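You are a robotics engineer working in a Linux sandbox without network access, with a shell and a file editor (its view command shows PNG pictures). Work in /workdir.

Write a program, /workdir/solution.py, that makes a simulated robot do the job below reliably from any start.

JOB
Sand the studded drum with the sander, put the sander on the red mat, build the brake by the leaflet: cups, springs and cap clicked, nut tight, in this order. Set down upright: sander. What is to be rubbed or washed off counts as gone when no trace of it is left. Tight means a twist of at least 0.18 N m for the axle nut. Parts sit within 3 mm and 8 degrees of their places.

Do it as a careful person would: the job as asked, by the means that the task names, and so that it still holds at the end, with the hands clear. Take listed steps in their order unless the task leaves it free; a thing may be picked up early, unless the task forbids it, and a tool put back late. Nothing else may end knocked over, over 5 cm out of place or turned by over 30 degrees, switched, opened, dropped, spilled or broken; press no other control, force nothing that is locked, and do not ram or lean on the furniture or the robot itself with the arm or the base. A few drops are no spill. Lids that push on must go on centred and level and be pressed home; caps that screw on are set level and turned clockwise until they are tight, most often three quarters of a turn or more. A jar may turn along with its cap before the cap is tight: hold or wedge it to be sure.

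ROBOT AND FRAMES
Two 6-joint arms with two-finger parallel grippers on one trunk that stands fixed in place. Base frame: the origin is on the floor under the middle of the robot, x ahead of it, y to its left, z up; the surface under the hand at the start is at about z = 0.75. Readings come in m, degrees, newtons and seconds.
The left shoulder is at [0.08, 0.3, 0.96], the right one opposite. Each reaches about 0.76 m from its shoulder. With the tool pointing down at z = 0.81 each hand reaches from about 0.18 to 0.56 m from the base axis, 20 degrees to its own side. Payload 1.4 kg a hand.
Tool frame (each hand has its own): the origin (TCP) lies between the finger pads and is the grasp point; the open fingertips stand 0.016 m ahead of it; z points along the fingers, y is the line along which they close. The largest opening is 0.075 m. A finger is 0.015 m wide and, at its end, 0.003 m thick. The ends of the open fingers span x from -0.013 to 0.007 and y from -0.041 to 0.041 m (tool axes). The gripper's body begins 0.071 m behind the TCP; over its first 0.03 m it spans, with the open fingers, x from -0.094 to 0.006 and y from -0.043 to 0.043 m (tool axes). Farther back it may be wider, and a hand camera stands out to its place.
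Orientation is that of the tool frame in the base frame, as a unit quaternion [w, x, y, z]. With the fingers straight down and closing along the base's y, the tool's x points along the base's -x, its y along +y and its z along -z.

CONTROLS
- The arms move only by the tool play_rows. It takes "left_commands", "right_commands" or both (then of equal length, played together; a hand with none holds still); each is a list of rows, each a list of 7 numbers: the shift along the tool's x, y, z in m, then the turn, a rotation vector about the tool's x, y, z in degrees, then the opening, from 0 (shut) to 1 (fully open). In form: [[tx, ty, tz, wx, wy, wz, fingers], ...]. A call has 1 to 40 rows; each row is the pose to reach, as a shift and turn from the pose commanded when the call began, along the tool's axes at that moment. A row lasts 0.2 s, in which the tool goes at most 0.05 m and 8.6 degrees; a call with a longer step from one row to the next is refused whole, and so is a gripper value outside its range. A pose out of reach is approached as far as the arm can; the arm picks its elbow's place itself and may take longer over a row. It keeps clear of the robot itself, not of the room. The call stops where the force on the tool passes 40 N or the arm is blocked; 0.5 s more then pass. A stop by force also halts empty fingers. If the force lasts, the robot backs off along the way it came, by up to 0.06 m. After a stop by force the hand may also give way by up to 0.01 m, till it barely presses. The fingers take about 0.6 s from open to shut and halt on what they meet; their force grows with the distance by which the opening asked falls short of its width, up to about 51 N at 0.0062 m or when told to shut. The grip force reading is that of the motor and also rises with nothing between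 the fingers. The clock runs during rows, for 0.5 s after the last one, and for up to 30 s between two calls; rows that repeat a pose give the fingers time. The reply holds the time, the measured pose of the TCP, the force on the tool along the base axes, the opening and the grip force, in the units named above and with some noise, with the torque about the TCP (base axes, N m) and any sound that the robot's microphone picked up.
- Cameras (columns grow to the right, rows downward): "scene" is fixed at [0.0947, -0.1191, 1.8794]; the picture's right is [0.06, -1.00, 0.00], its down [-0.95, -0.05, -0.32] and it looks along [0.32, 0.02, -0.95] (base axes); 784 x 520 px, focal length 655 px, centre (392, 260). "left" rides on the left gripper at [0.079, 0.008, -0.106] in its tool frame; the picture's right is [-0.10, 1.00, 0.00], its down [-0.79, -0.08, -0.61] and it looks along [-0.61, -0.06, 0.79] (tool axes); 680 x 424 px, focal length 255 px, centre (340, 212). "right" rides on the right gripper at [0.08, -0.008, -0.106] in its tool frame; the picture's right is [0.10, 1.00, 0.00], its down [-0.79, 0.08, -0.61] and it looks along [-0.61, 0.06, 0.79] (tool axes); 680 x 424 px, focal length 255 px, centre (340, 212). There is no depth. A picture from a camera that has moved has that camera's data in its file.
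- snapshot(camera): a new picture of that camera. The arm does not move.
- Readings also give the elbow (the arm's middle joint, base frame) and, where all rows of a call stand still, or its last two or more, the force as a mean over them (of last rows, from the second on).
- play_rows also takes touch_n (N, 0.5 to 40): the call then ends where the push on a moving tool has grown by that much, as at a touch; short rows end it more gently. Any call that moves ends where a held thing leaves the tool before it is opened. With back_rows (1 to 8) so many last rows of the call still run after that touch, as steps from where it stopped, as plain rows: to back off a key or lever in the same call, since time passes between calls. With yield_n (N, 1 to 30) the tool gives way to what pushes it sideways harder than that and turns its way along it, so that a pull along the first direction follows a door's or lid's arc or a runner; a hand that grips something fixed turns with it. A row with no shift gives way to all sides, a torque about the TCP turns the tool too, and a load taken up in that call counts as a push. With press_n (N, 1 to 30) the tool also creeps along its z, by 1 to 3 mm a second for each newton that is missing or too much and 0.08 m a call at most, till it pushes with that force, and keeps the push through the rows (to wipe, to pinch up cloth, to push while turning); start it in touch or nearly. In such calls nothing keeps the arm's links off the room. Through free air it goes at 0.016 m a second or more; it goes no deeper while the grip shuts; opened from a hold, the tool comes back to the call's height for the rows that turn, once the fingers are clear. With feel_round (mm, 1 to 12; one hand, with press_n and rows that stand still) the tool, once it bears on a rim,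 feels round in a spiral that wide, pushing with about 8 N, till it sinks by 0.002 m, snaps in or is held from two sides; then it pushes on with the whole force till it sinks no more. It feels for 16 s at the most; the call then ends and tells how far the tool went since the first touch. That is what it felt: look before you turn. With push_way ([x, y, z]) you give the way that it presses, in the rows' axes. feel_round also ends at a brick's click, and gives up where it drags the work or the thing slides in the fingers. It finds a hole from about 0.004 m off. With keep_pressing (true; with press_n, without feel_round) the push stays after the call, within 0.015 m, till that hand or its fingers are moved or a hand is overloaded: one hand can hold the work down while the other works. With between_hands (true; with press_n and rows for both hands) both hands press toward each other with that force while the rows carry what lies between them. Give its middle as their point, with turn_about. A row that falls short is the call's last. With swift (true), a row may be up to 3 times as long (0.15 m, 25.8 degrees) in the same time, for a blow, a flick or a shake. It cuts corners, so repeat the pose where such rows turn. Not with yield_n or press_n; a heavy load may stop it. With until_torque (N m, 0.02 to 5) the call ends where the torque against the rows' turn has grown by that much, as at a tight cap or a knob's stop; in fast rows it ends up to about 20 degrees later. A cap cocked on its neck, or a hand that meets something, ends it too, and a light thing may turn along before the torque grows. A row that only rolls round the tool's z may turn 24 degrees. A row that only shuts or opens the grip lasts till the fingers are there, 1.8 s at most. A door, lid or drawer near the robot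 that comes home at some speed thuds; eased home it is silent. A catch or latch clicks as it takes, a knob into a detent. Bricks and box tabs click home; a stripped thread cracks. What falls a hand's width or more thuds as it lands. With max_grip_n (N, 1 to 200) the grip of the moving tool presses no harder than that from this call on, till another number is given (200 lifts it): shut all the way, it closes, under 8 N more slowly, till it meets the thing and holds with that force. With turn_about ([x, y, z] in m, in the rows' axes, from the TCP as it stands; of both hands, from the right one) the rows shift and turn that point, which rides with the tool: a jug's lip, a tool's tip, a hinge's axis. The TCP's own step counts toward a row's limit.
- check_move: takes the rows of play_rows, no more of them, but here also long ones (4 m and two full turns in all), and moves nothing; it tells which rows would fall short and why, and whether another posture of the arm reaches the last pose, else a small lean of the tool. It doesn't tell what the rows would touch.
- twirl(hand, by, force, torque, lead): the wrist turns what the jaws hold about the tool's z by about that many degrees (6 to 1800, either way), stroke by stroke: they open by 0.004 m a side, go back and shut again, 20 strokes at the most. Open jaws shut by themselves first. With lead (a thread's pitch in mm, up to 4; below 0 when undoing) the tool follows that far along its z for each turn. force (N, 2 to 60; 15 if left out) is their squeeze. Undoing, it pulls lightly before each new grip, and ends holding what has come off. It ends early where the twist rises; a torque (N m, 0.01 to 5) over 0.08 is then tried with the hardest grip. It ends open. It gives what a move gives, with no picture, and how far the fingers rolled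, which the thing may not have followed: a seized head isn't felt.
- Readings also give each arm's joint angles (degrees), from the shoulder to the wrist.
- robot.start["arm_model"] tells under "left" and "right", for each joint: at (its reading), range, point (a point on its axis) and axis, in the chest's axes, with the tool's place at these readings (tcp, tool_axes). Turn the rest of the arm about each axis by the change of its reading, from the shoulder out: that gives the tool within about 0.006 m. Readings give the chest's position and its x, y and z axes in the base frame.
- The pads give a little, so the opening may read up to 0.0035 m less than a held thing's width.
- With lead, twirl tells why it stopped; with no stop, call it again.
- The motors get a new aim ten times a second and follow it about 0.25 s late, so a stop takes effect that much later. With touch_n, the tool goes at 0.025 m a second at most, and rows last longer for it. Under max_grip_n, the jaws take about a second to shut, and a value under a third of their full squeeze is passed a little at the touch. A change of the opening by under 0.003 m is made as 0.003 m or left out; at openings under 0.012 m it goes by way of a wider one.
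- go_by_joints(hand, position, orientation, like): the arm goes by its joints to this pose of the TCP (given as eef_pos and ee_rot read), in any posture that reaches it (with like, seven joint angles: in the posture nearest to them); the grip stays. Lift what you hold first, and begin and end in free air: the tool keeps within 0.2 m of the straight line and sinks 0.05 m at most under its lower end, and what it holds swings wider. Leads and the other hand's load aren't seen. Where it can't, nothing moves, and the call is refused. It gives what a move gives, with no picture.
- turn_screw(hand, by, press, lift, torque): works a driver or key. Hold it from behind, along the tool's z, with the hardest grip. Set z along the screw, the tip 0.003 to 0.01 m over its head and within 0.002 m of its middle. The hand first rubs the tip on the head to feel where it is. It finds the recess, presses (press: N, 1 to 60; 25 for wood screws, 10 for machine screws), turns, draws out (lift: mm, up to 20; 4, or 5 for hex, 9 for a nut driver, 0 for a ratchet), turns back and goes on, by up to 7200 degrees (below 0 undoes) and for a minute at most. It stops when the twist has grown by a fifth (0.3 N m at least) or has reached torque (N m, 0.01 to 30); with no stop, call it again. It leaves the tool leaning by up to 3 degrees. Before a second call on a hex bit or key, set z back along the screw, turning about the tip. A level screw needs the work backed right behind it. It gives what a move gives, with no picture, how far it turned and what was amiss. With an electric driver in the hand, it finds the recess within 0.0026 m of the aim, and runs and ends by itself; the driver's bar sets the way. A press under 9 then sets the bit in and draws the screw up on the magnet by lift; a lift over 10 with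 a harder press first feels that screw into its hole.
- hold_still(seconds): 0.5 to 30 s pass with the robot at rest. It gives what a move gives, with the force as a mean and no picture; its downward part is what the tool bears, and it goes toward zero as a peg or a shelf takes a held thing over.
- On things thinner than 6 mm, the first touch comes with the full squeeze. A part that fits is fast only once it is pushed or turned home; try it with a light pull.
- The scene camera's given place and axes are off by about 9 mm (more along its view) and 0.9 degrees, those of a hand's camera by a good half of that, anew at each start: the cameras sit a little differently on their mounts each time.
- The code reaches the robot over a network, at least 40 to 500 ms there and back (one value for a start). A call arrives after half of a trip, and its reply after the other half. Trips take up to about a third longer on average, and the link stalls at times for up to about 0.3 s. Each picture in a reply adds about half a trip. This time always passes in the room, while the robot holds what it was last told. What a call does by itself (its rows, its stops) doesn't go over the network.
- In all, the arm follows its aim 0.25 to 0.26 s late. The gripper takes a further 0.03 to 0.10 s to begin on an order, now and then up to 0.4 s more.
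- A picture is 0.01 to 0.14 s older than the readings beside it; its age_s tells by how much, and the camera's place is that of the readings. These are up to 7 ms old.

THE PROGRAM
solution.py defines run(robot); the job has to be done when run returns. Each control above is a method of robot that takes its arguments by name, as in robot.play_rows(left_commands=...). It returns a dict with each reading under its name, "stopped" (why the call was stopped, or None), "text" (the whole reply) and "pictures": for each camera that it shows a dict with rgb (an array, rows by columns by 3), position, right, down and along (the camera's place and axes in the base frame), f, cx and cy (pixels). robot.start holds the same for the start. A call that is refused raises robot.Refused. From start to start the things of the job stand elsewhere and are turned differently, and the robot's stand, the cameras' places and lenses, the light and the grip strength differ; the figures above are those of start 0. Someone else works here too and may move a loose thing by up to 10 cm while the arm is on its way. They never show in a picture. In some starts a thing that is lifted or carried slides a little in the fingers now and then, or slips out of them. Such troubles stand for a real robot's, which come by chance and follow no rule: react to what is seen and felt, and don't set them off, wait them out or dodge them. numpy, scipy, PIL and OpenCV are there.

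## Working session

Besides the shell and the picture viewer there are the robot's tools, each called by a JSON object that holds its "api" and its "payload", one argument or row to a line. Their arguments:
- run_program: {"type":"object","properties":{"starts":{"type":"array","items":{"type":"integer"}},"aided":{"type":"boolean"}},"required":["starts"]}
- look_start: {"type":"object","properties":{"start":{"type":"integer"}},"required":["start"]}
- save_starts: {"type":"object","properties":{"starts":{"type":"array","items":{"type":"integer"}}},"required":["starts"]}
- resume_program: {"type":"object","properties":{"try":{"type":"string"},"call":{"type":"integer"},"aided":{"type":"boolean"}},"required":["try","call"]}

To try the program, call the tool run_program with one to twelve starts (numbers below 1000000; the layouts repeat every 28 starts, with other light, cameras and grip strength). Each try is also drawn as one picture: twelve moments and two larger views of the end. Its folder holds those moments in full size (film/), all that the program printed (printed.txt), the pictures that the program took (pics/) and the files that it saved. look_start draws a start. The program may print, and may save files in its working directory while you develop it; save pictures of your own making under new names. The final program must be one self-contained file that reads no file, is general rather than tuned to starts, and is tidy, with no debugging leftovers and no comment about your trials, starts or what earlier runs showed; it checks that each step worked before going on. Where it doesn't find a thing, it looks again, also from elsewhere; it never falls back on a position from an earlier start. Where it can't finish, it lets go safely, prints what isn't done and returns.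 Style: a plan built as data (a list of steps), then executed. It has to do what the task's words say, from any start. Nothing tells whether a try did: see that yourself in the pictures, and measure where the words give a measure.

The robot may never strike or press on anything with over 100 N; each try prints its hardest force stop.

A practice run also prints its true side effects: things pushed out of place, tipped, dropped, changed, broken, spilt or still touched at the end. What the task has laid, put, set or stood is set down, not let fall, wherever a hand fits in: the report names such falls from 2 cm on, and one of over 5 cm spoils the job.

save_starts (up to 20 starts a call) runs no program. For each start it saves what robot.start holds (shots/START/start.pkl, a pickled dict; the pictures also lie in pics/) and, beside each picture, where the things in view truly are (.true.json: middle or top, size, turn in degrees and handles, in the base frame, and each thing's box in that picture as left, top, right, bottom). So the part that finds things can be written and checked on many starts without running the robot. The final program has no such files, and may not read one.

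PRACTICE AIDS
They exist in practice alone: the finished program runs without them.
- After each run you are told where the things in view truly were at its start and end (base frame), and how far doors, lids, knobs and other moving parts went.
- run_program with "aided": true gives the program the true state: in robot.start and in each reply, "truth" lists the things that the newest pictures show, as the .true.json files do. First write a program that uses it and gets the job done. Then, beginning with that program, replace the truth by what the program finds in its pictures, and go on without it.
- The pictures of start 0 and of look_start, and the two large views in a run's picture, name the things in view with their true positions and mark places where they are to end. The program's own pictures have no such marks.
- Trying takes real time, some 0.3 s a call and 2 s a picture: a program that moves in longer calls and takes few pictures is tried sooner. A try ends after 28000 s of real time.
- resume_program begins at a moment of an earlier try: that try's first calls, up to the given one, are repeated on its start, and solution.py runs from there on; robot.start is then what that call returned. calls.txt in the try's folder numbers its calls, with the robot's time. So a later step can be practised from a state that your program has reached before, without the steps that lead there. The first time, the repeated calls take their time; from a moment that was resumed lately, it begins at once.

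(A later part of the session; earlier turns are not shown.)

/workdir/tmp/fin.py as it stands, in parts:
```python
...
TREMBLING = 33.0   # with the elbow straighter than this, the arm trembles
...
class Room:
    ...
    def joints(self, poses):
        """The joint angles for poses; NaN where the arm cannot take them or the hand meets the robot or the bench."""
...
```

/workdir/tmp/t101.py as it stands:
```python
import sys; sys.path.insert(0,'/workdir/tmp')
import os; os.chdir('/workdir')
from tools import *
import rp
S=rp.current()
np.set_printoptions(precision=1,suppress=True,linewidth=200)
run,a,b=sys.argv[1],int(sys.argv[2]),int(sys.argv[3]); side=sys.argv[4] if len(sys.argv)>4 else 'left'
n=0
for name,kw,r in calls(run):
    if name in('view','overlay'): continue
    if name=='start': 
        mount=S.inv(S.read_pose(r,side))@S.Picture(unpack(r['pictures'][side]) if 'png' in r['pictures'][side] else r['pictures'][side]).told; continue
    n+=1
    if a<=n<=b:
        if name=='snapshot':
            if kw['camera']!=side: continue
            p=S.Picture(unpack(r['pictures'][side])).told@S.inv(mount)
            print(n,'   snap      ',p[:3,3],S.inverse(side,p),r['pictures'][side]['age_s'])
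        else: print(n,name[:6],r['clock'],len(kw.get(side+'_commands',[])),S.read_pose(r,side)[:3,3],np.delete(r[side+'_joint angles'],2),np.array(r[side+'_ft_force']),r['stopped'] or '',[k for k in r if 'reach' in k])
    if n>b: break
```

{"api": "resume_program", "payload": {
  "try": "083_start122",
  "call": 1153,
  "aided": true
}}

```text
start 122: the program ran to its end; ended at 2598 s after 206 calls; force stops 0; side effects: none; picture: runs/090_start122/film.png
truly, at the start (base frame, m): sander middle [0.375, -0.229, 0.768], turned -90.0 degrees; studded drum middle [0.531, -0.201, 0.798], turned 92.0 degrees; red mat top [0.31, -0.27, 0.755], turned -90.0 degrees; wheel cylinder middle [0.637, 0.17, 0.763], turned -38.0 degrees; relined shoe middle [0.46, 0.442, 0.764], turned 104.0 degrees; wheel bearing middle [0.288, 0.468, 0.756], turned -126.0 degrees; relined shoe middle [0.332, 0.164, 0.764], turned 49.0 degrees; wheel bearing middle [0.287, -0.043, 0.756], turned 63.0 degrees; spacer tube middle [0.368, 0.263, 0.772], turned -107.0 degrees; axle washer middle [0.315, 0.035, 0.763], turned -90.0 degrees; hold-down cup middle [0.379, 0.309, 0.756], turned 110.0 degrees; hold-down cup middle [0.296, 0.309, 0.756], turned -95.0 degrees; return spring middle [0.484, 0.254, 0.754], turned 122.0 degrees; return spring middle [0.601, 0.361, 0.754], turned 169.0 degrees; axle nut middle [0.38, -0.063, 0.756], turned 116.0 degrees; dust cap middle [0.769, 0.292, 0.765], turned -95.0 degrees
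truly, at the end (base frame, m): sander middle [0.306, -0.273, 0.773], turned -61.0 degrees; studded drum middle [0.495, 0.07, 0.841], turned 142.0 degrees; red mat top [0.31, -0.27, 0.755], turned -90.0 degrees; wheel bearing middle [0.495, 0.07, 0.883], turned 142.0 degrees; axle washer middle [0.496, 0.07, 0.89], turned -83.0 degrees; axle nut middle [0.495, 0.07, 0.898], turned 91.0 degrees; dust cap middle [0.769, 0.292, 0.765], turned -95.0 degrees; cork-lined disc middle [0.405, -0.59, 0.819], turned 0.0 degrees; cork-lined disc middle [0.405, -0.56, 0.819], turned 0.0 degrees; cork-lined disc middle [0.405, -0.62, 0.819], turned 0.0 degrees; cork-lined disc middle [0.405, -0.53, 0.819], turned 0.0 degrees; steel disc middle [0.405, -0.65, 0.818], turned 90.0 degrees; cork-lined disc middle [0.405, -0.5, 0.819], turned 0.0 degrees; steel disc middle [0.405, -0.68, 0.818], turned 90.0 degrees; steel disc middle [0.405, -0.71, 0.818], turned 90.0 degrees; steel disc middle [0.405, -0.74, 0.818], turned -90.0 degrees
truly, parts that move: light switch rocker turns from -7 (shut) to 7 (open) degrees: 7 at the start, 7 to 7 on the way, 7 at the end
click the cap on: something is in the way at the cap
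click the cap on: the cap is not where it should be
click the cap on: the cap was out of reach and has been drawn nearer
click the cap on: something is in the way at the cap
click the cap on: the cap is out of reach
click the cap on: the left arm is too short
click the cap on: the left hand was held up on its way
click the cap on: something is in the way at the cap
click the cap on: the cap is out of reach
click the cap on: the left hand was held up on its way
click the cap on: the cap was out of reach and has been drawn nearer
click the cap on: the cap was out of reach and has been drawn nearer
click the cap on: the cap was out of reach and has been drawn nearer
click the cap on: something is in the way at the cap
```

```bash
cd /workdir; tmp/lg 090_122 0 210 "took|tug|FAILED|choose" 150 | head -60;  python tmp/t101.py 090_start122 0 58 left 2>&1 | grep -v snap | cut -c1-130| head -50
```

```text
[0] choose 4.6 left 122.0
[14] FAILED click the cap on something is in the way at the cap fit:3136 insert:3081 fetch:1878 tug:1775 close_on:1722
[16] choose 12.3 left 122.0
[18] FAILED click the cap on the cap is not where it should be fit:3136 insert:3081 fetch:1878 tug:1775 close_on:1715 look:1709
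[27] choose 12.7 left 122.0
[42] took cap left off [-11.7 1.2 -3 -0.2 -1.1 0.3] opening 0.0 [-1.4 -0.1 -0.2]
[42] tug [-55 0.7 0 ] 50
[45] FAILED click the cap on the cap was out of reach and has been drawn nearer fit:3136 insert:3081 fetch:1878 tug:1785
[53] choose 13.8 left 122.0
[67] FAILED click the cap on something is in the way at the cap fit:3136 insert:3081 fetch:1878 tug:1775 close_on:1722
[70] choose inf left 130.0
[70] choose inf left 130.0
[70] FAILED click the cap on the cap is out of reach fit:3136 insert:3081 fetch:1885
[71] FAILED click the cap on the left arm is too short free_hands:3238 back_off:1461 go:985 line:982 joints_for:893
[74] FAILED click the cap on the left hand was held up on its way find_again:2893 views_of:2852 travel:1445 move:1458
[83] choose 17.7 left 122.0
[97] FAILED click the cap on something is in the way at the cap fit:3136 insert:3081 fetch:1878 tug:1775 close_on:1722
[100] choose inf left 130.0
[100] choose inf left 130.0
[100] FAILED click the cap on the cap is out of reach fit:3136 insert:3081 fetch:1885
[103] FAILED click the cap on the left hand was held up on its way find_again:2893 views_of:2852 travel:1445 move:1458
[112] choose 23.2 left 122.0
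[127] took cap left off [-7 0.9 -3 -0.2 -1 0.3] opening 0.0 [1.9 1 -1.8]
[127] tug [-55 0.7 0 ] 50
[130] FAILED click the cap on the cap was out of reach and has been drawn nearer fit:3136 insert:3081 fetch:1878 tug:1785
[139] choose 23.3 left 122.0
[154] took cap left off [-6.9 -0.4 -1.8 0.1 -0.6 0.2] opening 0.0 [-0.1 0.8 -0.1]
[154] tug [-55 0.7 0 ] 50
[157] FAILED click the cap on the cap was out of reach and has been drawn nearer fit:3136 insert:3081 fetch:1878 tug:1785
[166] choose 26.4 left 122.0
[181] took cap left off [9.1 -0.9 1.9 0.3 1.4 -0.4] opening 0.0 [-4.8 -0.2 0.6]
[181] tug [-55 0.7 0 ] 50
[184] FAILED click the cap on the cap was out of reach and has been drawn nearer fit:3136 insert:3081 fetch:1878 tug:1785
[192] choose 27.7 left 122.0
[206] FAILED click the cap on something is in the way at the cap fit:3136 insert:3081 fetch:1878 tug:1775 close_on:1722
1 play_r 2231.7 19 [748.2 300.8  76.7] [ -2.8  72.8  39.2  14.4  75.7 -10.7] [-2.7  0.1  0.6]  []
3 play_r 2234.1 3 [742.7 301.4  37.6] [ -3.   75.5  41.9  10.3  75.4 -10.9] [-7.6 -0.5  0.9]  []
5 play_r 2235.9 1 [746.3 302.1  20.8] [ -3.   82.7  29.8  17.4  75.4 -10.7] [-6.8 -1.1  1.4]  []
6 play_r 2237.0 1 [761.  301.4  52.8] [ -2.9  82.7  24.8  18.4  75.5 -10.7] [ 6.5 -0.3  0.2]  []
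7 play_r 2238.1 1 [765.  301.3  67.1] [ -2.9  79.6  29.5  14.5  75.5 -10.7] [-1.6 -0.7 -0.2]  []
8 play_r 2240.8 9 [751.8 300.2   7.9] [ -2.8  86.   26.7  15.9  75.4 -10.7] [-6.6 -0.5  0.8]  []
9 play_r 2241.9 1 [752.4 301.2  10.2] [ -2.9  84.9  28.8  14.3  75.4 -10.8] [-0.8 -0.4 -1.4]  []
10 play_r 2243.0 1 [758.3 302.1  27.5] [ -3.   83.4  29.   13.7  75.4 -10.7] [-3.9 -1.  -0.9]  []
11 play_r 2244.1 1 [754.  301.7   7.9] [ -2.9  86.7  25.6  15.7  75.4 -10.7] [ 5.7  0.6 -2.6]  []
12 play_r 2245.2 1 [757.4 302.3  21.7] [ -3.   85.9  24.6  16.6  75.3 -11. ] [ 5.9  0.6 -1.5]  []
13 play_r 2246.2 1 [756.9 302.2  22.3] [ -2.9  84.8  26.7  15.4  75.5 -10.7] [-0.2 -1.4  0.4]  []
14 play_r 2247.3 1 [758.  302.1  26.1] [ -2.9  83.8  28.4  14.2  75.7 -10.8] [ 0.3 -0.5 -1.7]  []
15 play_r 2248.4 1 [758.7 301.1  27.1] [ -2.8  84.7  26.1  15.7  75.7 -10.7] [ 5.2 -0.8 -1.4]  []
16 play_r 2250.2 4 [755.5 300.5  61. ] [ -2.7  84.1  18.6  25.4  76.  -10.7] [ 3.   0.3 -1.4]  []
17 play_r 2252.5 2 [753.7 301.5  93.7] [ -2.9  71.6  39.1  13.4  75.6 -10.8] [-5.4 -1.3  0.1]  []
19 play_r 2254.7 1 [756.9 301.4 120.9] [ -2.9  68.   42.1  11.   75.4 -10.8] [-1.9  0.8 -0.7] stopped in row 1 (left hand): the ar
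20 play_r 2256.0 1 [755.9 302.3 121.3] [ -3.   68.   42.   11.4  75.4 -10.8] [ 0.5 -0.6 -1.6]  []
21 go_by_ 2257.1 0 [752.3 301.6 115.1] [ -2.9  67.3  44.2  10.4  75.4 -10.8] [-4.4 -0.2 -1.2]  []
22 play_r 2260.0 9 [625.6 292.2 124.9] [  1.8  40.1  83.6  12.1  88.  -21.6] [ 1.5 -0.9 -0.6]  []
24 play_r 2264.1 13 [634.7 244.4 127.1] [  8.2  44.1  75.1  19.8 107.8  34.5] [-2.8  2.  -0.5]  []
26 play_r 2271.0 27 [262.5 560.2 214. ] [-52.1   0.  108.9  46.9  90.4   1. ] [0.6 1.1 0.6]  []
28 play_r 2279.9 30 [747.2 299.3  77.5] [ -3.   72.3  40.1  13.9  74.4 -11.4] [-0.6 -0.7  0.1]  []
30 play_r 2282.2 4 [738.  300.9  37.9] [ -3.2  74.   44.7   9.3  73.8 -11.9] [-3.8 -0.1  1.7]  []
32 play_r 2283.9 1 [747.  301.7  24.2] [ -3.3  83.3  27.6  18.9  73.8 -12. ] [-2.3  0.5  1.5]  []
33 play_r 2285.0 1 [748.5 302.2  19.1] [ -3.4  85.   25.5  19.3  73.6 -12. ] [ 4.3  0.9 -1.7]  []
34 play_r 2286.1 1 [761.1 304.   54.3] [ -3.4  82.6  25.1  18.   73.8 -12. ] [2.8 0.3 0.5]  []
35 play_r 2288.4 7 [753.6 303.2   7. ] [ -3.4  88.1  22.8  17.4  73.7 -11.7] [ 3.2  0.3 -0.7]  []
36 play_r 2289.4 1 [758.6 303.4  31.3] [ -3.4  83.4  28.4  14.3  73.7 -11.8] [ 4.5  0.4 -1.3]  []
37 play_r 2290.5 1 [750.9 302.5  12.2] [ -3.3  85.4  26.8  16.5  73.8 -12. ] [-3.3  0.3  1.3]  []
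38 play_r 2291.8 1 [753.4 303.6   7.3] [ -3.4  87.7  23.5  17.1  73.8 -11.9] [ 6.3  0.  -1.8]  []
39 play_r 2292.9 1 [759.3 301.6  24.9] [ -3.2  85.9  24.5  16.1  73.8 -11.9] [-2.8  0.3  0.2]  []
40 play_r 2294.2 1 [757.7 301.8  27.3] [ -3.3  84.3  27.   15.3  73.7 -11.9] [-6.6 -0.8  1.2]  []
41 play_r 2295.3 1 [754.6 303.5  12.9] [ -3.4  86.   26.1  15.5  73.7 -11.9] [ 5.3  0.1 -2.4]  []
42 play_r 2296.8 1 [751.  302.1   6.9] [ -3.3  86.3  26.2  16.3  73.8 -11.9] [-1.4 -0.1 -0.2]  []
43 play_r 2299.6 10 [737.3 301.7  97.4] [ -3.4  60.5  68.2 -14.5  73.4 -12.5] [ 2.3 -1.1  8.9]  []
44 play_r 2301.1 3 [730.5 302.6  82.7] [ -3.6  61.1  68.9 -13.6  73.  -12.7] [-2.3 -0.9 -0.8]  []
45 play_r 2302.4 1 [730.8 302.5  84.7] [ -3.6  60.8  69.2 -13.9  73.  -12.7] [-1.3  0.1 -1.5]  []
46 play_r 2303.5 1 [730.5 303.2  85.6] [ -3.7  60.7  69.4 -14.1  72.5 -12.7] [ 1.2  0.4 -0.4]  []
47 play_r 2304.8 1 [730.3 301.6  85.6] [ -3.7  60.7  69.5 -14.2  72.3 -12.9] [0.3 1.3 0.8]  []
48 play_r 2307.9 10 [613.6 295.5 129.6] [-2.4 44.3 70.8 30.4 85.6 20. ] [ 1.4  0.9 -0.3]  []
50 play_r 2312.1 13 [614.3 305.4 128.3] [ -0.6  42.7  74.1  28.5  80.6 -38.4] [2.8 0.1 0.1]  []
52 play_r 2318.5 24 [260.5 558.1 214.5] [-52.   -0.2 108.9  47.5  90.6   1. ] [ 0.1 -0.5  1.1]  []
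54 play_r 2327.5 30 [747.4 300.   78.9] [ -2.9  72.6  39.1  14.8  74.9 -11.1] [2.8 0.3 0.1]  []
56 play_r 2329.8 4 [749.1 302.   48.9] [ -3.2  76.   39.1  11.4  74.2 -11.7] [ 3.6 -0.9 -0.5]  []
58 play_r 2331.5 1 [749.  302.   24.1] [ -3.3  84.5  25.4  19.8  74.1 -11.6] [0.6 0.2 0.1]  []
```

```bash
cd /workdir && tmp/e <<'E'
sub('h_room','''np.clip((TREMBLING + 4 - joints[..., 2]) / 3, 0, 3)''','''np.clip((TREMBLING + 2 - joints[..., 2]) / 3, 0, 2)''')
sub('g_hand','''            for count in itertools.count(2):
''','''            stretched = min(ends[0][2], ends[1][2]) < TREMBLING + 8
            for count in itertools.count(2 + int(stretched * abs(ends[1][2] - ends[0][2]) / 2)):
''')
E
tmp/b 17; cat tmp/lint.py | head -60; cat tmp/final.py; wc tmp/fin.py; awk 'length>140' tmp/fin.py | wc -l; python -m pyflakes tmp/fin.py 2>&1 | head
```

```text
!! ATTR belief sum 391
import sys,ast,symtable,builtins,re
src=open(sys.argv[1]).read(); top=symtable.symtable(src,'s','exec')
defined={s.get_name() for s in top.get_symbols() if s.is_assigned() or s.is_imported() or s.is_namespace()}|set(dir(builtins))
used=set()
def walk(t):
    for s in t.get_symbols():
        if s.is_referenced() and (s.is_global() or t is top):
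            used.add(s.get_name())
            if s.get_name() not in defined: print('!! UNDEFINED',s.get_name(),'in',t.get_name())
    for c in t.get_children(): walk(c)
walk(top)
tree=ast.parse(src)
attrs={n.attr for n in ast.walk(tree) if isinstance(n,ast.Attribute) and isinstance(n.ctx,ast.Load)}
made={n.attr for n in ast.walk(tree) if isinstance(n,ast.Attribute) and isinstance(n.ctx,ast.Store)}
for c in ast.walk(tree):
    if isinstance(c,ast.ClassDef):
        for n in c.body:
            if isinstance(n,ast.FunctionDef): made.add(n.name)
            for m in ast.walk(n) if isinstance(n,(ast.Assign,ast.AnnAssign)) else []:
                if isinstance(m,ast.Name) and isinstance(m.ctx,ast.Store): made.add(m.id)
for n in ast.walk(tree):
    if isinstance(n,ast.Attribute) and isinstance(n.ctx,ast.Load) and n.attr not in made:
        v=n.value; name=v.id if isinstance(v,ast.Name) else v.attr if isinstance(v,ast.Attribute) else ''
        if name in('self','cell','hand','thing','seat','kind','yoke','leg','grasp','drum','room','belief') and n.attr not in('index',): print('!! ATTR',name,n.attr,n.lineno)
if len(sys.argv)>2:
    print('unused globals:',sorted(defined-set(dir(builtins))-used-{'run'})); print('unused attrs:',sorted(a for a in made-attrs if not a.startswith('__')))
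    print('long lines:',[k+1 for k,l in enumerate(src.split('\n')) if len(l)>140])
"""src -> final text (no logging)"""
import glob,re,ast,sys
src=''.join(open(f).read() for f in sorted(glob.glob('/workdir/src/[a-z]_*.py')))
tree=ast.parse(src); drop=set()
def islog(n): return isinstance(n,ast.Expr) and isinstance(n.value,ast.Call) and getattr(n.value.func,'id','') in('LOG','DEBUG') or isinstance(n,ast.If) and all(map(islog,n.body)) and not n.orelse or isinstance(n,ast.Assign) and getattr(n.targets[0],'attr','')=='last'
for n in ast.walk(tree):
    if isinstance(n,ast.stmt) and islog(n): drop|=set(range(n.lineno,n.end_lineno+1))
out='\n'.join(l.rstrip() for k,l in enumerate(src.split('\n'),1) if k not in drop)
out=re.sub(r'\n{4,}','\n\n\n',out).strip()+'\n'
open(sys.argv[1],'w').write(out)
  3259  19415 162887 tmp/fin.py
8
python3.13: No module named pyflakes
```

```bash
cd /workdir && cat src/r_job.py src/o_nut.py
```

```text
# ---------------------------------------------------------------------------------------------
# The steps of the job. Each can be begun again after a mishap, and checks its own result.
# ---------------------------------------------------------------------------------------------


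def sand_drum(cell):
    drum, rusty, tried = cell.the(DRUM), EIGHTHS, {angle: [] for angle in EIGHTHS}
    if cell.setbacks >= 2 or distance_from(nearer_hand(cell, drum), drum) > SANDING_REACH:
        empty_hands(cell)
        bring_drum_near(cell, drum)
    outward = heading(drum.pose[:3, 3] - shoulder(nearer_hand(cell, drum).side))
    hand = fetch(cell, cell.the(SANDER), shift(*drum.pose[:2, 3], 100) @ rz(outward) @ spins(4), 10).hand
    for _ in range(6):
        rusty = rusty_ones(cell, hand, drum, rusty)
        if not len(rusty):
            return
        for angle in rusty:
            with contextlib.suppress(NoWay):
                rub(cell, hand, drum, angle, tried[angle])
    raise Failed("some rust is left on the drum")


def put_sander_on_mat(cell):
    sander, mat = cell.the(SANDER), cell.the(MAT)
    leg = fetch(cell, sander, mat.pose @ shift(z=5) @ spins(24))
    set_down(cell, leg.hand, leg.target)
    if np.linalg.norm((sander.pose - mat.pose)[:2, 3]) > 15:
        raise Failed("the sander is not on the mat")


def seated_pose(cell, seat):
    """Of a seat's poses, the one nearest to its thing."""
    return min(seat.poses, key=functools.partial(twist, inv(cell.plate.pose) @ cell.fitted[seat].pose))


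def off_seat(cell, seat, pressed):
    """How far a fitted thing is from its seat, as a share of what is allowed; before it is pressed it may sit higher."""
    thing, pose = cell.fitted[seat], cell.plate.pose @ seated_pose(cell, seat)
    off = apply(thing.pose, thing.kind.middle) - apply(pose, thing.kind.middle)
    LOG("sits", off, lean(inv(pose) @ thing.pose), TT(thing))
    if seat.captive:
        return max(off[2], 0) / (4 if seat.deep else 2.9 if pressed else seat.entry + 4)
    tilt = lean(inv(pose) @ thing.pose) / (30 if thing.kind is SPRING else 8 if pressed else 15)
    return max(tilt, np.linalg.norm(off) / 2.9 if pressed else max(np.hypot(*off[:2]) / 3.5, abs(off[2]) / (seat.entry + 1)))


def check_seat(cell, hand, seat, pressed=True):
    """Makes sure that a thing is in its seat; where one picture leaves doubt, others are taken from other sides."""
    thing = cell.fitted[seat]
    things = list(dict.fromkeys([*cell.marks, thing]))
    heights = np.arange(0, seat.entry + 1, 3) if seat.forces else ()
    if cell.look(hand, things, heights=heights) and off_seat(cell, seat, pressed) < (0.7 if pressed else 1):
        return
    thing.loosen([0, 0, 4, 0, 0, 0] if seat.captive else ASTRAY)
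    sightings = 0
    for _, pose in itertools.islice(outlooks(cell, hand, apply(thing.pose, thing.kind.middle)), 3):
        with contextlib.suppress(NoWay):
            cell.travel(hand, pose)
            sightings += cell.look(hand, things, heights=heights)
    if sightings < 2 and seat.captive:
        return
    if sightings < 2 or off_seat(cell, seat, pressed) >= 1:
        del cell.fitted[seat]
        if sightings < 2:
            raise Lost(thing, "is not in its seat")
        if thing.kind is CYLINDER:
            put_aside(cell, thing)
        raise Failed(f"the {thing.kind.name} sat askew")


def insert(cell, seat, thing):
    """Brings a loose part to its seat and lets it go there; gives the hand that did it."""
    leg = fetch(cell, thing, cell.plate.pose @ seat.poses, seat.entry + seat.clear)
    hand, goal, clicks = leg.hand, inv(cell.plate.pose) @ leg.target, leg.hand.clicks
    held = within_reach(cell, hand, leg.target, (leg.grasp.above, seat.entry + seat.clear), seat.point)
    Insertion(cell, thing, seat, inv(cell.plate.pose) @ held, leg.grasp.above).run()
    if seat.forces and hand.clicks == clicks and not (seat.clicks and leg.grasp.above):
        bear_down(hand, seat.forces[:3])
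    if hand.clicks > clicks:
        cell.clicked.add(thing)
    height = (inv(cell.plate.pose @ goal) @ thing.pose)[2, 3]
    let_go(hand, seat.spare)
    cell.fitted[seat] = thing
    thing.put(goal, JUST_SEATED + [0, 0, max(height, 0), 5 * (seat.kind is SPRING), 0, 0], cell.plate)
    cell.back_off(hand, 40)
    return hand


def has_entered(cell, seat, thing):
    """Whether a thing is so far down the spindle that it needs no more than a press."""
    return height_on_spindle(cell, thing) - seat.poses[0, 2, 3] < (seat.entry - seat.bite if seat.forces else 2.5)


def press_home(cell, hand, seat):
    """Presses a thing till it clicks or, if it is not made to click, till it is seen to be home."""
    thing = cell.fitted[seat]
    for count, allowed in enumerate((0, 0.55, 0.55, 0.7, 0.9)):
        if thing in cell.clicked:
            cell.look(hand, [*cell.marks, thing])
            return
        check_seat(cell, hand, seat, False)
        if not seat.clicks and off_seat(cell, seat, True) < allowed:
            return
        if count and seat.captive and not has_entered(cell, seat, thing):
            del cell.fitted[seat]
            break
        if count < 4:
            clicks = sum(each.clicks for each in cell.hands)
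            hand = press(cell, thing, cell.plate.pose @ seated_pose(cell, seat), seat.forces)
            play = [0, 0, 1, 5 * (seat.kind is SPRING), 0, 0] if seat.clicks else [0, 0, 3, 2, 2, 0]
            thing.put(seated_pose(cell, seat), JUST_SEATED + play, cell.plate)
            if sum(each.clicks for each in cell.hands) > clicks:
                cell.clicked.add(thing)
    if seat.clicks:
        del cell.fitted[seat]
    raise Failed(f"the {thing.kind.name} does not go home")


def fit(cell, seat):
    hand = nearer_hand(cell, cell.plate)
    if seat not in cell.fitted:
        thing = min((thing for thing in cell.things if thing.kind is seat.kind and thing not in cell.fitted.values()),
                    key=lambda thing: (not thing.holder, height_on_spindle(cell, thing), np.linalg.norm((thing.pose - cell.the(DRUM).pose)[:2, 3])))
        if seat.captive and thing.holder not in cell.hands and has_entered(cell, seat, thing):   # it has slipped in
            thing.put(seat.poses[0], JUST_SEATED, cell.plate)
            cell.fitted[seat] = thing
        else:
            hand = insert(cell, seat, thing)
    (press_home if seat.forces else check_seat)(cell, hand, seat)


def bring_drum_near(cell, drum):
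    goal = lifting_place(cell, drum)
    for thing, gap in in_the_way(cell, drum, goal[None, :2, 3]).items():
        if gap[0] < 10 and movable(cell, thing):
            put_aside(cell, thing, goal[:2, 3])
    slide_drum(cell, drum, goal)


def fit_drum(cell, seat):
    drum = cell.the(DRUM)
    for _ in range(4):
        plan = carry_plan(cell, drum, drum.pose @ DRUM.turns, np.zeros(4))
        if plan:
            break
        bring_drum_near(cell, drum)
    else:
        raise Failed("the drum cannot be brought within reach of both hands")
    place, grasps, goal = plan
    goal = inv(cell.plate.pose) @ goal
    try:
        yoke = take_drum(cell, drum, place, grasps)
        yoke.bear((5, 9, 11))
        yoke.settle(shift(z=25) @ yoke.place, (8, 6, 2), 10)
        Lowering(cell, drum, seat, goal).run()
        yoke.bear((7, 3, 0))
    except Failed:
        leave_drum(cell, drum, shift(*drum.pose[:2, 3]) @ rz(heading(drum.pose[:3, 0])), None, JUST_FOUND)
        raise
    turned = rz(heading((inv(cell.plate.pose @ goal) @ drum.pose)[:3, 0]))
    leave_drum(cell, drum, goal @ turned, cell.plate, [0.5, 0.5, 1.5, 0.3, 0.3, 3])
    cell.fitted[seat] = drum
    cell.look(cell.hands[0], [drum])
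    check_seat(cell, cell.hands[1], seat)


def tighten_nut(cell, seat):
    if seat not in cell.fitted and height_on_spindle(cell, cell.the(NUT)) > NUT_START + 1.5:
        fit(cell, seat)
    try:
        tighten(cell, cell.the(NUT))
    except Lost:
        cell.fitted.pop(seat, None)
        raise


# ---------------------------------------------------------------------------------------------
# The plan, and its execution.
# ---------------------------------------------------------------------------------------------

ANY_WAY, ACROSS = spins(24), rz([90, -90])
CLICK = {"forces": (14, 20, 25, 30), "clicks": True}
THREAD_START = Seat(NUT, shift(z=NUT_START) @ ANY_WAY, 5.4, bite=7, spare=8)


@dataclass
class Step:
    words: str
    action: object
    seat: Seat = None

    def do(self, cell):
        self.action(cell, *[self.seat] if self.seat else [])


PLAN = [
    Step("find the things", survey),
    Step("sand the drum", sand_drum),
    Step("put the sander on the red mat", put_sander_on_mat),
    Step("set the wheel cylinder in its pocket", fit, Seat(CYLINDER, shift(POCKET, 0, DECK) @ ACROSS, 4.2, doubt=3.0)),
    *(Step(f"lay the {kind.name} on its pins", fit, Seat(kind, shift(z=SHOE_WEB)[None], 11, point=(0, side * HOLD_DOWN[1], 0)))
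      for kind, side in ((RIGHT_SHOE, -1), (LEFT_SHOE, 1))),
    *(Step(f"click the {name} cup on", fit, Seat(CUP, shift(0, side * HOLD_DOWN[1], SHOE_WEB + 2.1) @ ANY_WAY, 7.8, slack=4, brink=3, **CLICK))
      for name, side in (("right", -1), ("left", 1))),
    *(Step(f"click the {name} spring in", fit,
           Seat(SPRING, shift(side * SPRING_HOLE[0], 0, SHOE_WEB + 7.3) @ ACROSS, 7.5, point=(0, 0, -13), slack=4, **CLICK))
      for name, side in (("far", 1), ("near", -1))),
    Step("slide the inner bearing down the spindle", fit,
         Seat(BEARING, shift(z=COLLAR_TOP) @ ANY_WAY, SHOULDER_TOP - COLLAR_TOP, 32, captive=True)),
    Step("slide the spacer down the spindle", fit,
         Seat(SPACER, shift(z=COLLAR_TOP + 12) @ ANY_WAY, SHOULDER_TOP - COLLAR_TOP - 12, 32, captive=True)),
    Step("lower the drum over the shoes", fit_drum, Seat(DRUM, shift(z=DRUM_FOOT) @ ANY_WAY, 44, 85, (0, 0, 40), captive=True)),
    Step("press the outer bearing into the hub", fit,
         Seat(BEARING, shift(z=127) @ ANY_WAY, 11.5, 32, bite=1.7, forces=(10, 18, 25, 29, 29), spare=8, captive=True)),
    Step("lay the washer on", fit, Seat(WASHER, shift(z=139) @ ANY_WAY, 17.4, 15, spare=8, captive=True)),
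    Step("set the nut on the spindle", fit, THREAD_START),
    Step("tighten the nut", tighten_nut, THREAD_START),
    Step("click the cap on", fit, Seat(CAP, shift(z=133) @ ANY_WAY, 6, 35, spare=8, **CLICK)),
]
ATTEMPTS = 14


def free_hands(cell):
    for hand in cell.hands:
        if not hand.parked:
            hand.weight *= bool(hand.held)
            hand.relax()
            if not hand.held and hand.jaws == 0:
                hand.play([hand.aim], hand.opening + 10)
            cell.back_off(hand, 40 * (cell.room(hand).free(hand.pose[None], hand.opening)[0] < WAY_MARGIN))


def empty_hands(cell):
    for hand in cell.hands:
        if hand.held:
            put_aside(cell, hand.held)


def recover(cell, failure):
    """Frees the hands, finds what was lost, sets down what is held and sets up what has tipped over."""
    free_hands(cell)
    for thing in list(cell.lost):
        find_again(cell, thing)
        cell.lost.remove(thing)
    if not isinstance(failure, Lost):
        empty_hands(cell)
    for thing in cell.things:
        if thing.kind in TIPPED:
            empty_hands(cell)
            stand_up(cell, thing)


def carry_out(cell, step):
    """Does a step, beginning it again after a mishap; raises Failed if it cannot be done."""
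    failure = None
    for cell.setbacks in range(ATTEMPTS):
        try:
            if failure:
                recover(cell, failure)
            return step.do(cell)
        except Failed as error:
            failure = error
            print(f"{step.words}: {failure}")
            LOG("FAILED", step.words, failure, WHERE())
            if isinstance(failure, Hopeless):
                break
            if isinstance(failure, Lost):
                cell.lost.add(failure.thing)
    raise failure


def run(robot):
    cell = Cell(robot)
    for number, step in enumerate(PLAN):
        try:
            carry_out(cell, step)
        except Failed:
            with contextlib.suppress(Failed):
                free_hands(cell)
                empty_hands(cell)
            print("Not done:", "; ".join(step.words for step in PLAN[number:]))
            break
    else:
        print("The job is done.")
    with contextlib.suppress(Failed):
        cell.park_all()


# ---------------------------------------------------------------------------------------------
# The nut is run down in strokes: the leaning hand swings round the spindle like a spanner.
# ---------------------------------------------------------------------------------------------

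NUT_START, NUT_SEAT, SPANNER_FLOOR, SPANNER_OPENING, STROKE = 151.0, 142.0, 145.5, 36.0, 60.0
SNUG, TIGHT = 0.09, 0.25   # N m, beyond what it takes to run the nut down


def spanner_plan(cell, nut):
    """The hand that turns the nut, and its pose on the plate at the start of a stroke."""
    yaws, plans = np.arange(0, 360, 5), []
    for hand, pitch in itertools.product(cell.hands, PITCHES):
        room, poses = cell.room(hand, [nut]), rz(yaws) @ pinch(SPANNER_FLOOR, pitch)
        tools = cell.plate.pose @ poses
        costs = np.maximum(strain(room.joints(tools)), strain(room.joints(shift(z=10) @ tools)))
        reached = costs < np.inf
        costs[reached] += np.where(room.arm_gap(tools[reached], room.joints(tools[reached])) > 8, 0, np.inf)
        worst = np.max([np.roll(costs, k) for k in range(-1, int(STROKE / 5) + 2)], 0)
        plans.append((worst.min(), hand, poses[worst.argmin()]))
    cost, hand, start = min(plans, key=lambda plan: plan[0])
    if cost == np.inf:
        raise Failed("no hand can turn the nut")
    LOG("spanner", cost, hand.side, lean(start), heading(start[:3, 2]))
    return hand, start


def tighten(cell, nut):
    hand, start = spanner_plan(cell, nut)

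    def at(angle):
        return cell.plate.pose @ rz(-angle) @ start

    def angle_at(pose):
        return wrap(heading(at(0)[:3, 1]) - heading(pose[:3, 1]))

    def swing(last, pace, rest=0, **options):
        angles = np.linspace(angle_at(hand.pose), last, int(abs(last - angle_at(hand.pose)) / pace) + 2)
        return hand.follow([hand.joints_for(at(angle)) for angle in [*angles[1:], *[last] * rest]], **options)

    def twist():
        return hand.torque[2] - (np.median(running) if len(running) > 4 else 0.1)

    running, snug, firm = [], False, 0
    cell.travel(hand, cell.room(hand).clear_of(at(0), 25), SPANNER_OPENING)
    for stroke in range(50):
        if stroke % 6 == 0:
            nut.loosen([0, 0, 1.5, 0, 0, 4])
            cell.look(hand, [*cell.marks, nut])
        if stroke == 0:
            hand.go(at(0), 8)
        first = (angle_at(nut.pose) + 5) % STROKE - 5
        swing(first, ROW_TURN)
        hand.settle(at(first), GRIP_POINT, (2.5, 3), 2)
        hand.play([hand.aim], 0)
        if not -4 < hand.opening - NUT.grasps[0].width < 4:
            raise Lost(nut)
        before = angle_at(hand.pose)
        while angle_at(hand.pose) < STROKE - 6:
            last = angle_at(hand.pose)
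            stopped = swing(min(last + 11, STROKE) if snug else STROKE, 6, 4 if snug else 1, until_torque=0.6)
            LOG("turn", stroke, hand.opening, angle_at(hand.pose), hand.torque[2] * 10, twist() * 10, (stopped or "")[:60], (inv(cell.plate.pose) @ nut.pose)[2, 3])
            snug = snug or bool(stopped) or twist() > SNUG
            firm += twist() > TIGHT or angle_at(hand.pose) < last + 1
            tight = firm >= 2 or twist() > 1.7 * TIGHT
            if tight:
                break
            hand.sync()
        running += [hand.torque[2]] * (not snug)
        nut.base = nut.base @ rz(before - angle_at(hand.pose))
        let_go(hand, SPANNER_OPENING - hand.opening)
        if tight:
            break
    cell.back_off(hand, 30)
    nut.loosen([0, 0, 1.5, 0, 0, 4])
    cell.look(hand, [*cell.marks, nut])
    if not tight or (inv(cell.plate.pose) @ nut.pose)[2, 3] > NUT_SEAT + 2.5:
        raise Failed("the nut is not tight")
```

```bash
cd /workdir && python tmp/lint.py tmp/fin.py x; cat src/a_base.py | head -40; for n in least_squares linear_sum_assignment gaps blind "\.last" hopeless; do echo "== $n"; grep -n -- "$n" tmp/fin.py | head -8; done; grep -n "#\|\"\"\"" tmp/fin.py | grep -i -E "start [0-9]|trial|run |runs|earlier|tried|practice|tuned|truth" 
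```

```text
!! ATTR belief sum 391
unused globals: ['FINGER_SECTIONS', 'least_squares', 'linear_sum_assignment', 'loft', 'touch']
unused attrs: ['force', 'gaps']
long lines: [1232, 1283, 1284, 1302, 1321, 1330, 3097, 3177]
import contextlib
import functools
import itertools
from dataclasses import dataclass, replace

import cv2
import numpy as np
from scipy import ndimage
from scipy.optimize import least_squares, linear_sum_assignment
from scipy.spatial import Delaunay, cKDTree
from scipy.spatial.transform import Rotation

# ---------------------------------------------------------------------------------------------
# Poses. Lengths are in mm, angles in degrees; z = 0 is the bench top.
# ---------------------------------------------------------------------------------------------

BENCH = np.array([0.0, 0.0, 750.0])
UP = np.array([0.0, 0.0, 1.0])


def unit(v):
    v = np.asarray(v, float)
    return v / np.maximum(np.linalg.norm(v, axis=-1, keepdims=True), 1e-12)


def shift(x=0.0, y=0.0, z=0.0):
    pose = np.eye(4)
    pose[:3, 3] = x, y, z
    return pose


def turn(rotvec):
    pose = np.eye(4)
    pose[:3, :3] = Rotation.from_rotvec(rotvec, degrees=True).as_matrix()
    return pose


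def _axis_turn(i, j, angle):
    angle = np.radians(angle)
    pose = np.zeros(angle.shape + (4, 4)) + np.eye(4)
== least_squares
9:from scipy.optimize import least_squares, linear_sum_assignment
== linear_sum_assignment
9:from scipy.optimize import least_squares, linear_sum_assignment
== gaps
384:    def gaps(self, pose, points=None):
388:    def targets(self, gaps, spread):
390:        belief = self.strengths * np.exp(-0.5 * ((self.offsets - gaps[:, None]) / spread) ** 2)
554:                    gaps = slopes @ (steps - origin)[block]
555:                    targets, weights = outline.targets(gaps, spread)
556:                    scores.append(weights.sum() / max(len(gaps), 1))
559:                    pull[block] = slopes.T @ (weights * (targets - gaps))
1117:        gaps = np.minimum.reduce([self.arm_gap(poses, np.nan_to_num(joints)), self.gap(points), points[..., 2].min(-1)])
== blind
289:        self.blind = np.zeros(self.rgb.shape[:2], np.uint8)
302:        return inside & (self.blind[row, column] == 0)
== \.last
1643:    last_costs = np.array([grasp.last for _, grasp in pairs])
== hopeless
967:        """Aims that draw the joints along a way: each runs ahead by its friction and by its burden."""
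1251:    nearby: list = (np.eye(4),)   # the steps from a place that its paint shows, at which its edges are tried
2149:    """The attitude of the held sander, unlike some that were tried, in which its pad lies flattest on the cone at an angle."""
2503:# The nut is run down in strokes: the leaning hand swings round the spindle like a spanner.
2507:SNUG, TIGHT = 0.09, 0.25   # N m, beyond what it takes to run the nut down
2580:# Finding: a kind's paint is sought all over the bench, and the best places are tried by its edges.
```

```bash
cd /workdir && sed -n 280,400p tmp/fin.py; for n in 1232 1283 1284 1302 1321 1330 3097 3177; do sed -n ${n}p tmp/fin.py; done; grep -n "\.force\b" src/[a-z]_*.py | cut -c1-150; grep -n "\.last\b" src/[a-z]_*.py | cut -c1-150; grep -n "\.gaps(" src/*.py tmp/*.py | head
```

```text
    def __init__(self, data):
        self.rgb = np.ascontiguousarray(data["rgb"])
        self.smooth = cv2.GaussianBlur(self.rgb.astype(np.float32), (0, 0), 0.6)
        self.focal, self.centre = data["f"], np.array([data["cx"] - 0.5, data["cy"] - 0.5])
        self.size = np.array(self.rgb.shape[1::-1])
        self.told = np.eye(4)
        self.told[:3, :3] = Rotation.from_matrix(np.c_[data["right"], data["down"], data["along"]]).as_matrix()
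        self.told[:3, 3] = np.array(data["position"]) * 1000 - BENCH
        self.blind = np.zeros(self.rgb.shape[:2], np.uint8)

    def project(self, points):
        """Pixels of points that are given in the camera's frame."""
        return points[..., :2] / np.maximum(points[..., 2:], 1.0) * self.focal + self.centre

    def rays(self, pixels):
        flat = (np.asarray(pixels, float) - self.centre) / self.focal
        return np.concatenate([flat, np.ones_like(flat[..., :1])], -1)

    def open_at(self, pixels, margin=3):
        inside = (pixels > margin).all(-1) & (pixels < self.size - 1 - margin).all(-1)
        column, row = np.moveaxis(np.clip(np.round(pixels), 0, self.size - 1).astype(int), -1, 0)
        return inside & (self.blind[row, column] == 0)

    def shows(self, points):
        return (points[..., 2] > 20) & self.open_at(self.project(points))

    def sample(self, pixels, image=None):
        grid = np.asarray(pixels, np.float32)
        return cv2.remap(self.smooth if image is None else image, grid[..., 0], grid[..., 1],
                         cv2.INTER_LINEAR, borderMode=cv2.BORDER_REPLICATE)


def hidden(points, faces, slack=2.0):
    """Which points lie behind one of the triangles; all in the camera's frame."""
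    out = np.zeros(len(points), bool)
    if not len(points):
        return out
    spots = points[:, :2] / np.maximum(points[:, 2:], 1)
    corners = (faces[..., :2] / np.maximum(faces[..., 2:], 1)).transpose(1, 0, 2)
    faces = faces[((np.minimum.reduce(corners) < spots.max(0)) & (np.maximum.reduce(corners) > spots.min(0))).all(1)]
    normal = np.cross(faces[:, 1] - faces[:, 0], faces[:, 2] - faces[:, 0])
    offset = np.einsum("ij,ij->i", normal, faces[:, 0])
    front = offset < -1e-6
    faces, normal, offset = faces[front], normal[front], offset[front]
    rays = unit(points).astype(np.float32)
    walls = unit(np.cross(faces, np.roll(faces, -1, 1))).astype(np.float32)
    i, j = np.nonzero((rays @ walls[:, 0].T <= 1e-7) & (rays @ walls[:, 1].T <= 1e-7) & (rays @ walls[:, 2].T <= 1e-7))
    depth = offset[j] / np.minimum(np.einsum("ij,ij->i", rays[i], normal[j]), -1e-9)
    out[i[depth < np.linalg.norm(points[i], axis=1) - slack]] = True
    return out


class Outline:
    """The edge samples of a sight that a picture shows. pose: its shape in the camera's frame."""

    def __init__(self, picture, sight, pose, others=NO_FACES):
        shape, self.aloft = sight.shape, sight.aloft
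        index = shape.edges(inv(pose)[:3, 3], sight.aloft)
        index = index[picture.shows(apply(pose, shape.points[index]))]
        index = index[~hidden(apply(pose, shape.points[index]), apply(pose, shape.faces), 2.5)]
        points = apply(pose, shape.points[index])
        pixels = picture.project(points)
        along = picture.project(points + 0.1 * shape.tangents[index] @ pose[:3, :3].T) - pixels
        keep = np.linalg.norm(along, axis=1) * points[:, 2] > 0.02 * picture.focal
        along = unit(along)
        across = along[:, ::-1] * [1, -1]
        beside = picture.rays(pixels + np.multiply.outer([-1.5, 1.5], across)) * points[:, 2:]
        keep &= ~hidden(beside.reshape(-1, 3), others).reshape(2, -1).any(0)
        self.picture, self.index = picture, index[keep]
        self.points, self.pixels = shape.points[self.index], pixels[keep]
        self.along, self.across = along[keep], across[keep]
        rays, normals = picture.rays(self.pixels), shape.normals[self.index]
        bright = shape.marks[self.index] == 3
        self.crease = (np.einsum("nkj,nj->nk", normals, rays @ pose[:3, :3]) < 0).all(1) & ~bright
        away = normals.sum(1) * np.where(bright[:, None], [1, 1, 0], 1) @ pose[:3, :3].T
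        plane = np.cross(rays, np.c_[self.along, np.zeros(len(rays))])
        outward = np.sign(np.einsum("ij,ij->i", plane, away) * np.einsum("ij,ij->i", plane[:, :2], self.across))
        cues = shape.cues[self.index]
        self.cues = np.where(bright[:, None], PALE + cues / 2, cues) * outward[:, None]
        self.swell = outward * ~self.crease

    def contrast(self, change):
        """How much each change of colour across a sample looks like that sample's edge."""
        signed = np.maximum(np.einsum("nsc,nc->ns", change, self.cues), 0)
        plain = np.abs(change.mean(2))
        tint = np.linalg.norm(change - change.mean(2, keepdims=True), axis=2)
        either = 0.35 * plain + 0.7 * tint
        return np.where(self.crease[:, None], either, np.maximum(signed + 0.1 * plain, self.aloft * either))

    def search(self, reach):
        """Finds the picture's edges within reach across each sample."""
        steps = np.arange(-reach - 1.0, reach + 1.01, 0.5)
        self.offsets = self.strengths = np.zeros((0, 1))
        if len(self.index):
            line = self.pixels[:, None] + steps[:, None] * self.across[:, None]
            profile = sum(self.picture.sample(line + k * self.along[:, None]) for k in (-1.2, 0, 1.2)) / 3
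            slope = self.contrast((profile[:, :-2] - profile[:, 2:]) * 120 / (profile.mean((1, 2), keepdims=True) + 20))
            before, peak, after = slope[:, :-2], slope[:, 1:-1], slope[:, 2:]
            crest = (peak > before) & (peak >= after) & (peak > 2)
            self.offsets = steps[2:-2] + 0.25 * (before - after) / np.minimum(before - 2 * peak + after, -1e-6) * crest
            self.strengths = crest * peak / (peak + 8) * 2 * peak / (slope.max(1, keepdims=True) + peak + 1e-6)
        return self

    def gaps(self, pose, points=None):
        moved = self.picture.project(apply(pose, self.points if points is None else points))
        return np.einsum("ij,ij->i", moved - self.pixels, self.across)

    def targets(self, gaps, spread):
        """For each sample the offset that it is drawn to, and how much it counts."""
        belief = self.strengths * np.exp(-0.5 * ((self.offsets - gaps[:, None]) / spread) ** 2)
        total = belief.sum(1)
        return (belief * self.offsets).sum(1) / (total + 1e-12), total / (total + 0.15)

    def slopes(self, pose):
        """The change of each gap with a small step of the shape in its own frame, and with blur."""
        seen = apply(pose, self.points)
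        pull = np.c_[self.across, -np.einsum("ij,ij->i", self.across, seen[:, :2]) / seen[:, 2]]
        pull = pull * self.picture.focal / seen[:, 2:] @ pose[:3, :3]
        return np.c_[pull, np.radians(np.cross(self.points, pull)), self.swell]

PAINTS = {"olive": (-10.8, 24.7, -14.8), "white": (0.5, 0.6, 0.9), "grey": (-3.0, 0, 3.0), "shiny": (-0.9, 0.5, 1.9), "black": (-1.7, -0.3, 1.1),
SPRING_TUGS += [Grasp(shift(-33) @ rx(roll) @ rz(skew) @ shift(14) @ pinch(-4.3, pitch, 14), 0, 1.5 + abs(abs(skew) - 90) / 60)   # raking its wire
                for roll in (72, -72, 120, -120, 180) for skew in (*range(60, 121, 10), *range(-120, -59, 10)) for pitch in (35, 42, 46, 50)]
                 for x in (0, -12) for tilt in (0, -12, 12, -22, 22, -35, 35) for pitch in ALL_PITCHES], tugs=CYLINDER_TUGS, waist=13.2, faint=2)
            [Grasp(rz(skew) @ grasp.pose, grasp.width, abs(skew) / 30) for skew in (0, -12, 12) for grasp in upright_grasps(HUB_WIDTH, 73, 5)],
                 for x in (0, -4, -8, -11, -14) for floor, pitch in ((11, 50), (11, 52), (11, 54), (14, 56), (16, 57), (18, 58))], reach=700.0)
                    key=lambda thing: (not thing.holder, height_on_spindle(cell, thing), np.linalg.norm((thing.pose - cell.the(DRUM).pose)[:2, 3])))
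    *(Step(f"click the {name} cup on", fit, Seat(CUP, shift(0, side * HOLD_DOWN[1], SHOE_WEB + 2.1) @ ANY_WAY, 7.8, slack=4, brink=3, **CLICK))
src/g_hand.py:76:        self.force = np.array(reply[f"{self.side}_ft_force"])
src/l_moves.py:42:    LOG("took", thing.kind.name, hand.side, "off", pose_step(inv(hand.pose) @ at(0)), "opening", hand.opening, hand.force)
src/l_moves.py:160:    LOG("down", miss, hand.force)
src/l_moves.py:297:        LOG("sink", np.array(aside), force, self.off, pose_step(inv(self.cell.plate.pose) @ self.thing.pose @ inv(self.goal))[3:], 
src/l_moves.py:416:        LOG("bear", force, (trouble or "")[:60], hand.force, apply(hand.pose, hand.bears) - apply(start, hand.bears))
src/n_drum.py:94:        LOG("slide", force, rest, hand.force, TT(drum))
src/n_drum.py:148:        LOG("y", *[p.round(1) for p in [pose_step(inv(self.cell.plate.pose) @ x) for x in (goal, self.drum.pose)]], *[(round(float(h
src/k_route.py:116:    last_costs = np.array([grasp.last for _, grasp in pairs])
src/p_find.py:161:        self.last = sorted([(round(t[0], 2), round(float(t[2]), 2)) for t in tries], key=lambda t: -t[0] - 2 * t[1])[:3]
src/q_survey.py:72:            LOG("seek", attempt, kind.name, f"{merit:.2f}", apply(inv(cell.plate.pose), pose[:3, 3]), search.last)
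src/q_survey.py:149:        LOG("plate", merit, pose_step(pose), search.last)
tmp/ba.py:28:                g=M.gaps(P,pts); t,w=M.targets(g,sp); J=[]; ix=[]
tmp/ba.py:31:                        X[k][j]+=.01; J.append((M.gaps(v['pose'](X),pts)-g)/.01); X[k][j]-=.01; ix.append(off[k]+j)
tmp/ba.py:32:                J+=[(M.gaps(P,pts+.01*d)-g)/.01 for d in D]; ix+=list(range(n,n+m))
tmp/dcal1.py:30:        J=o.slopes(d['pose']); K=np.stack([o.gaps(d['pose'],o.points+.01*dS[b,k][o.index])/.01 for k in free],1)
```

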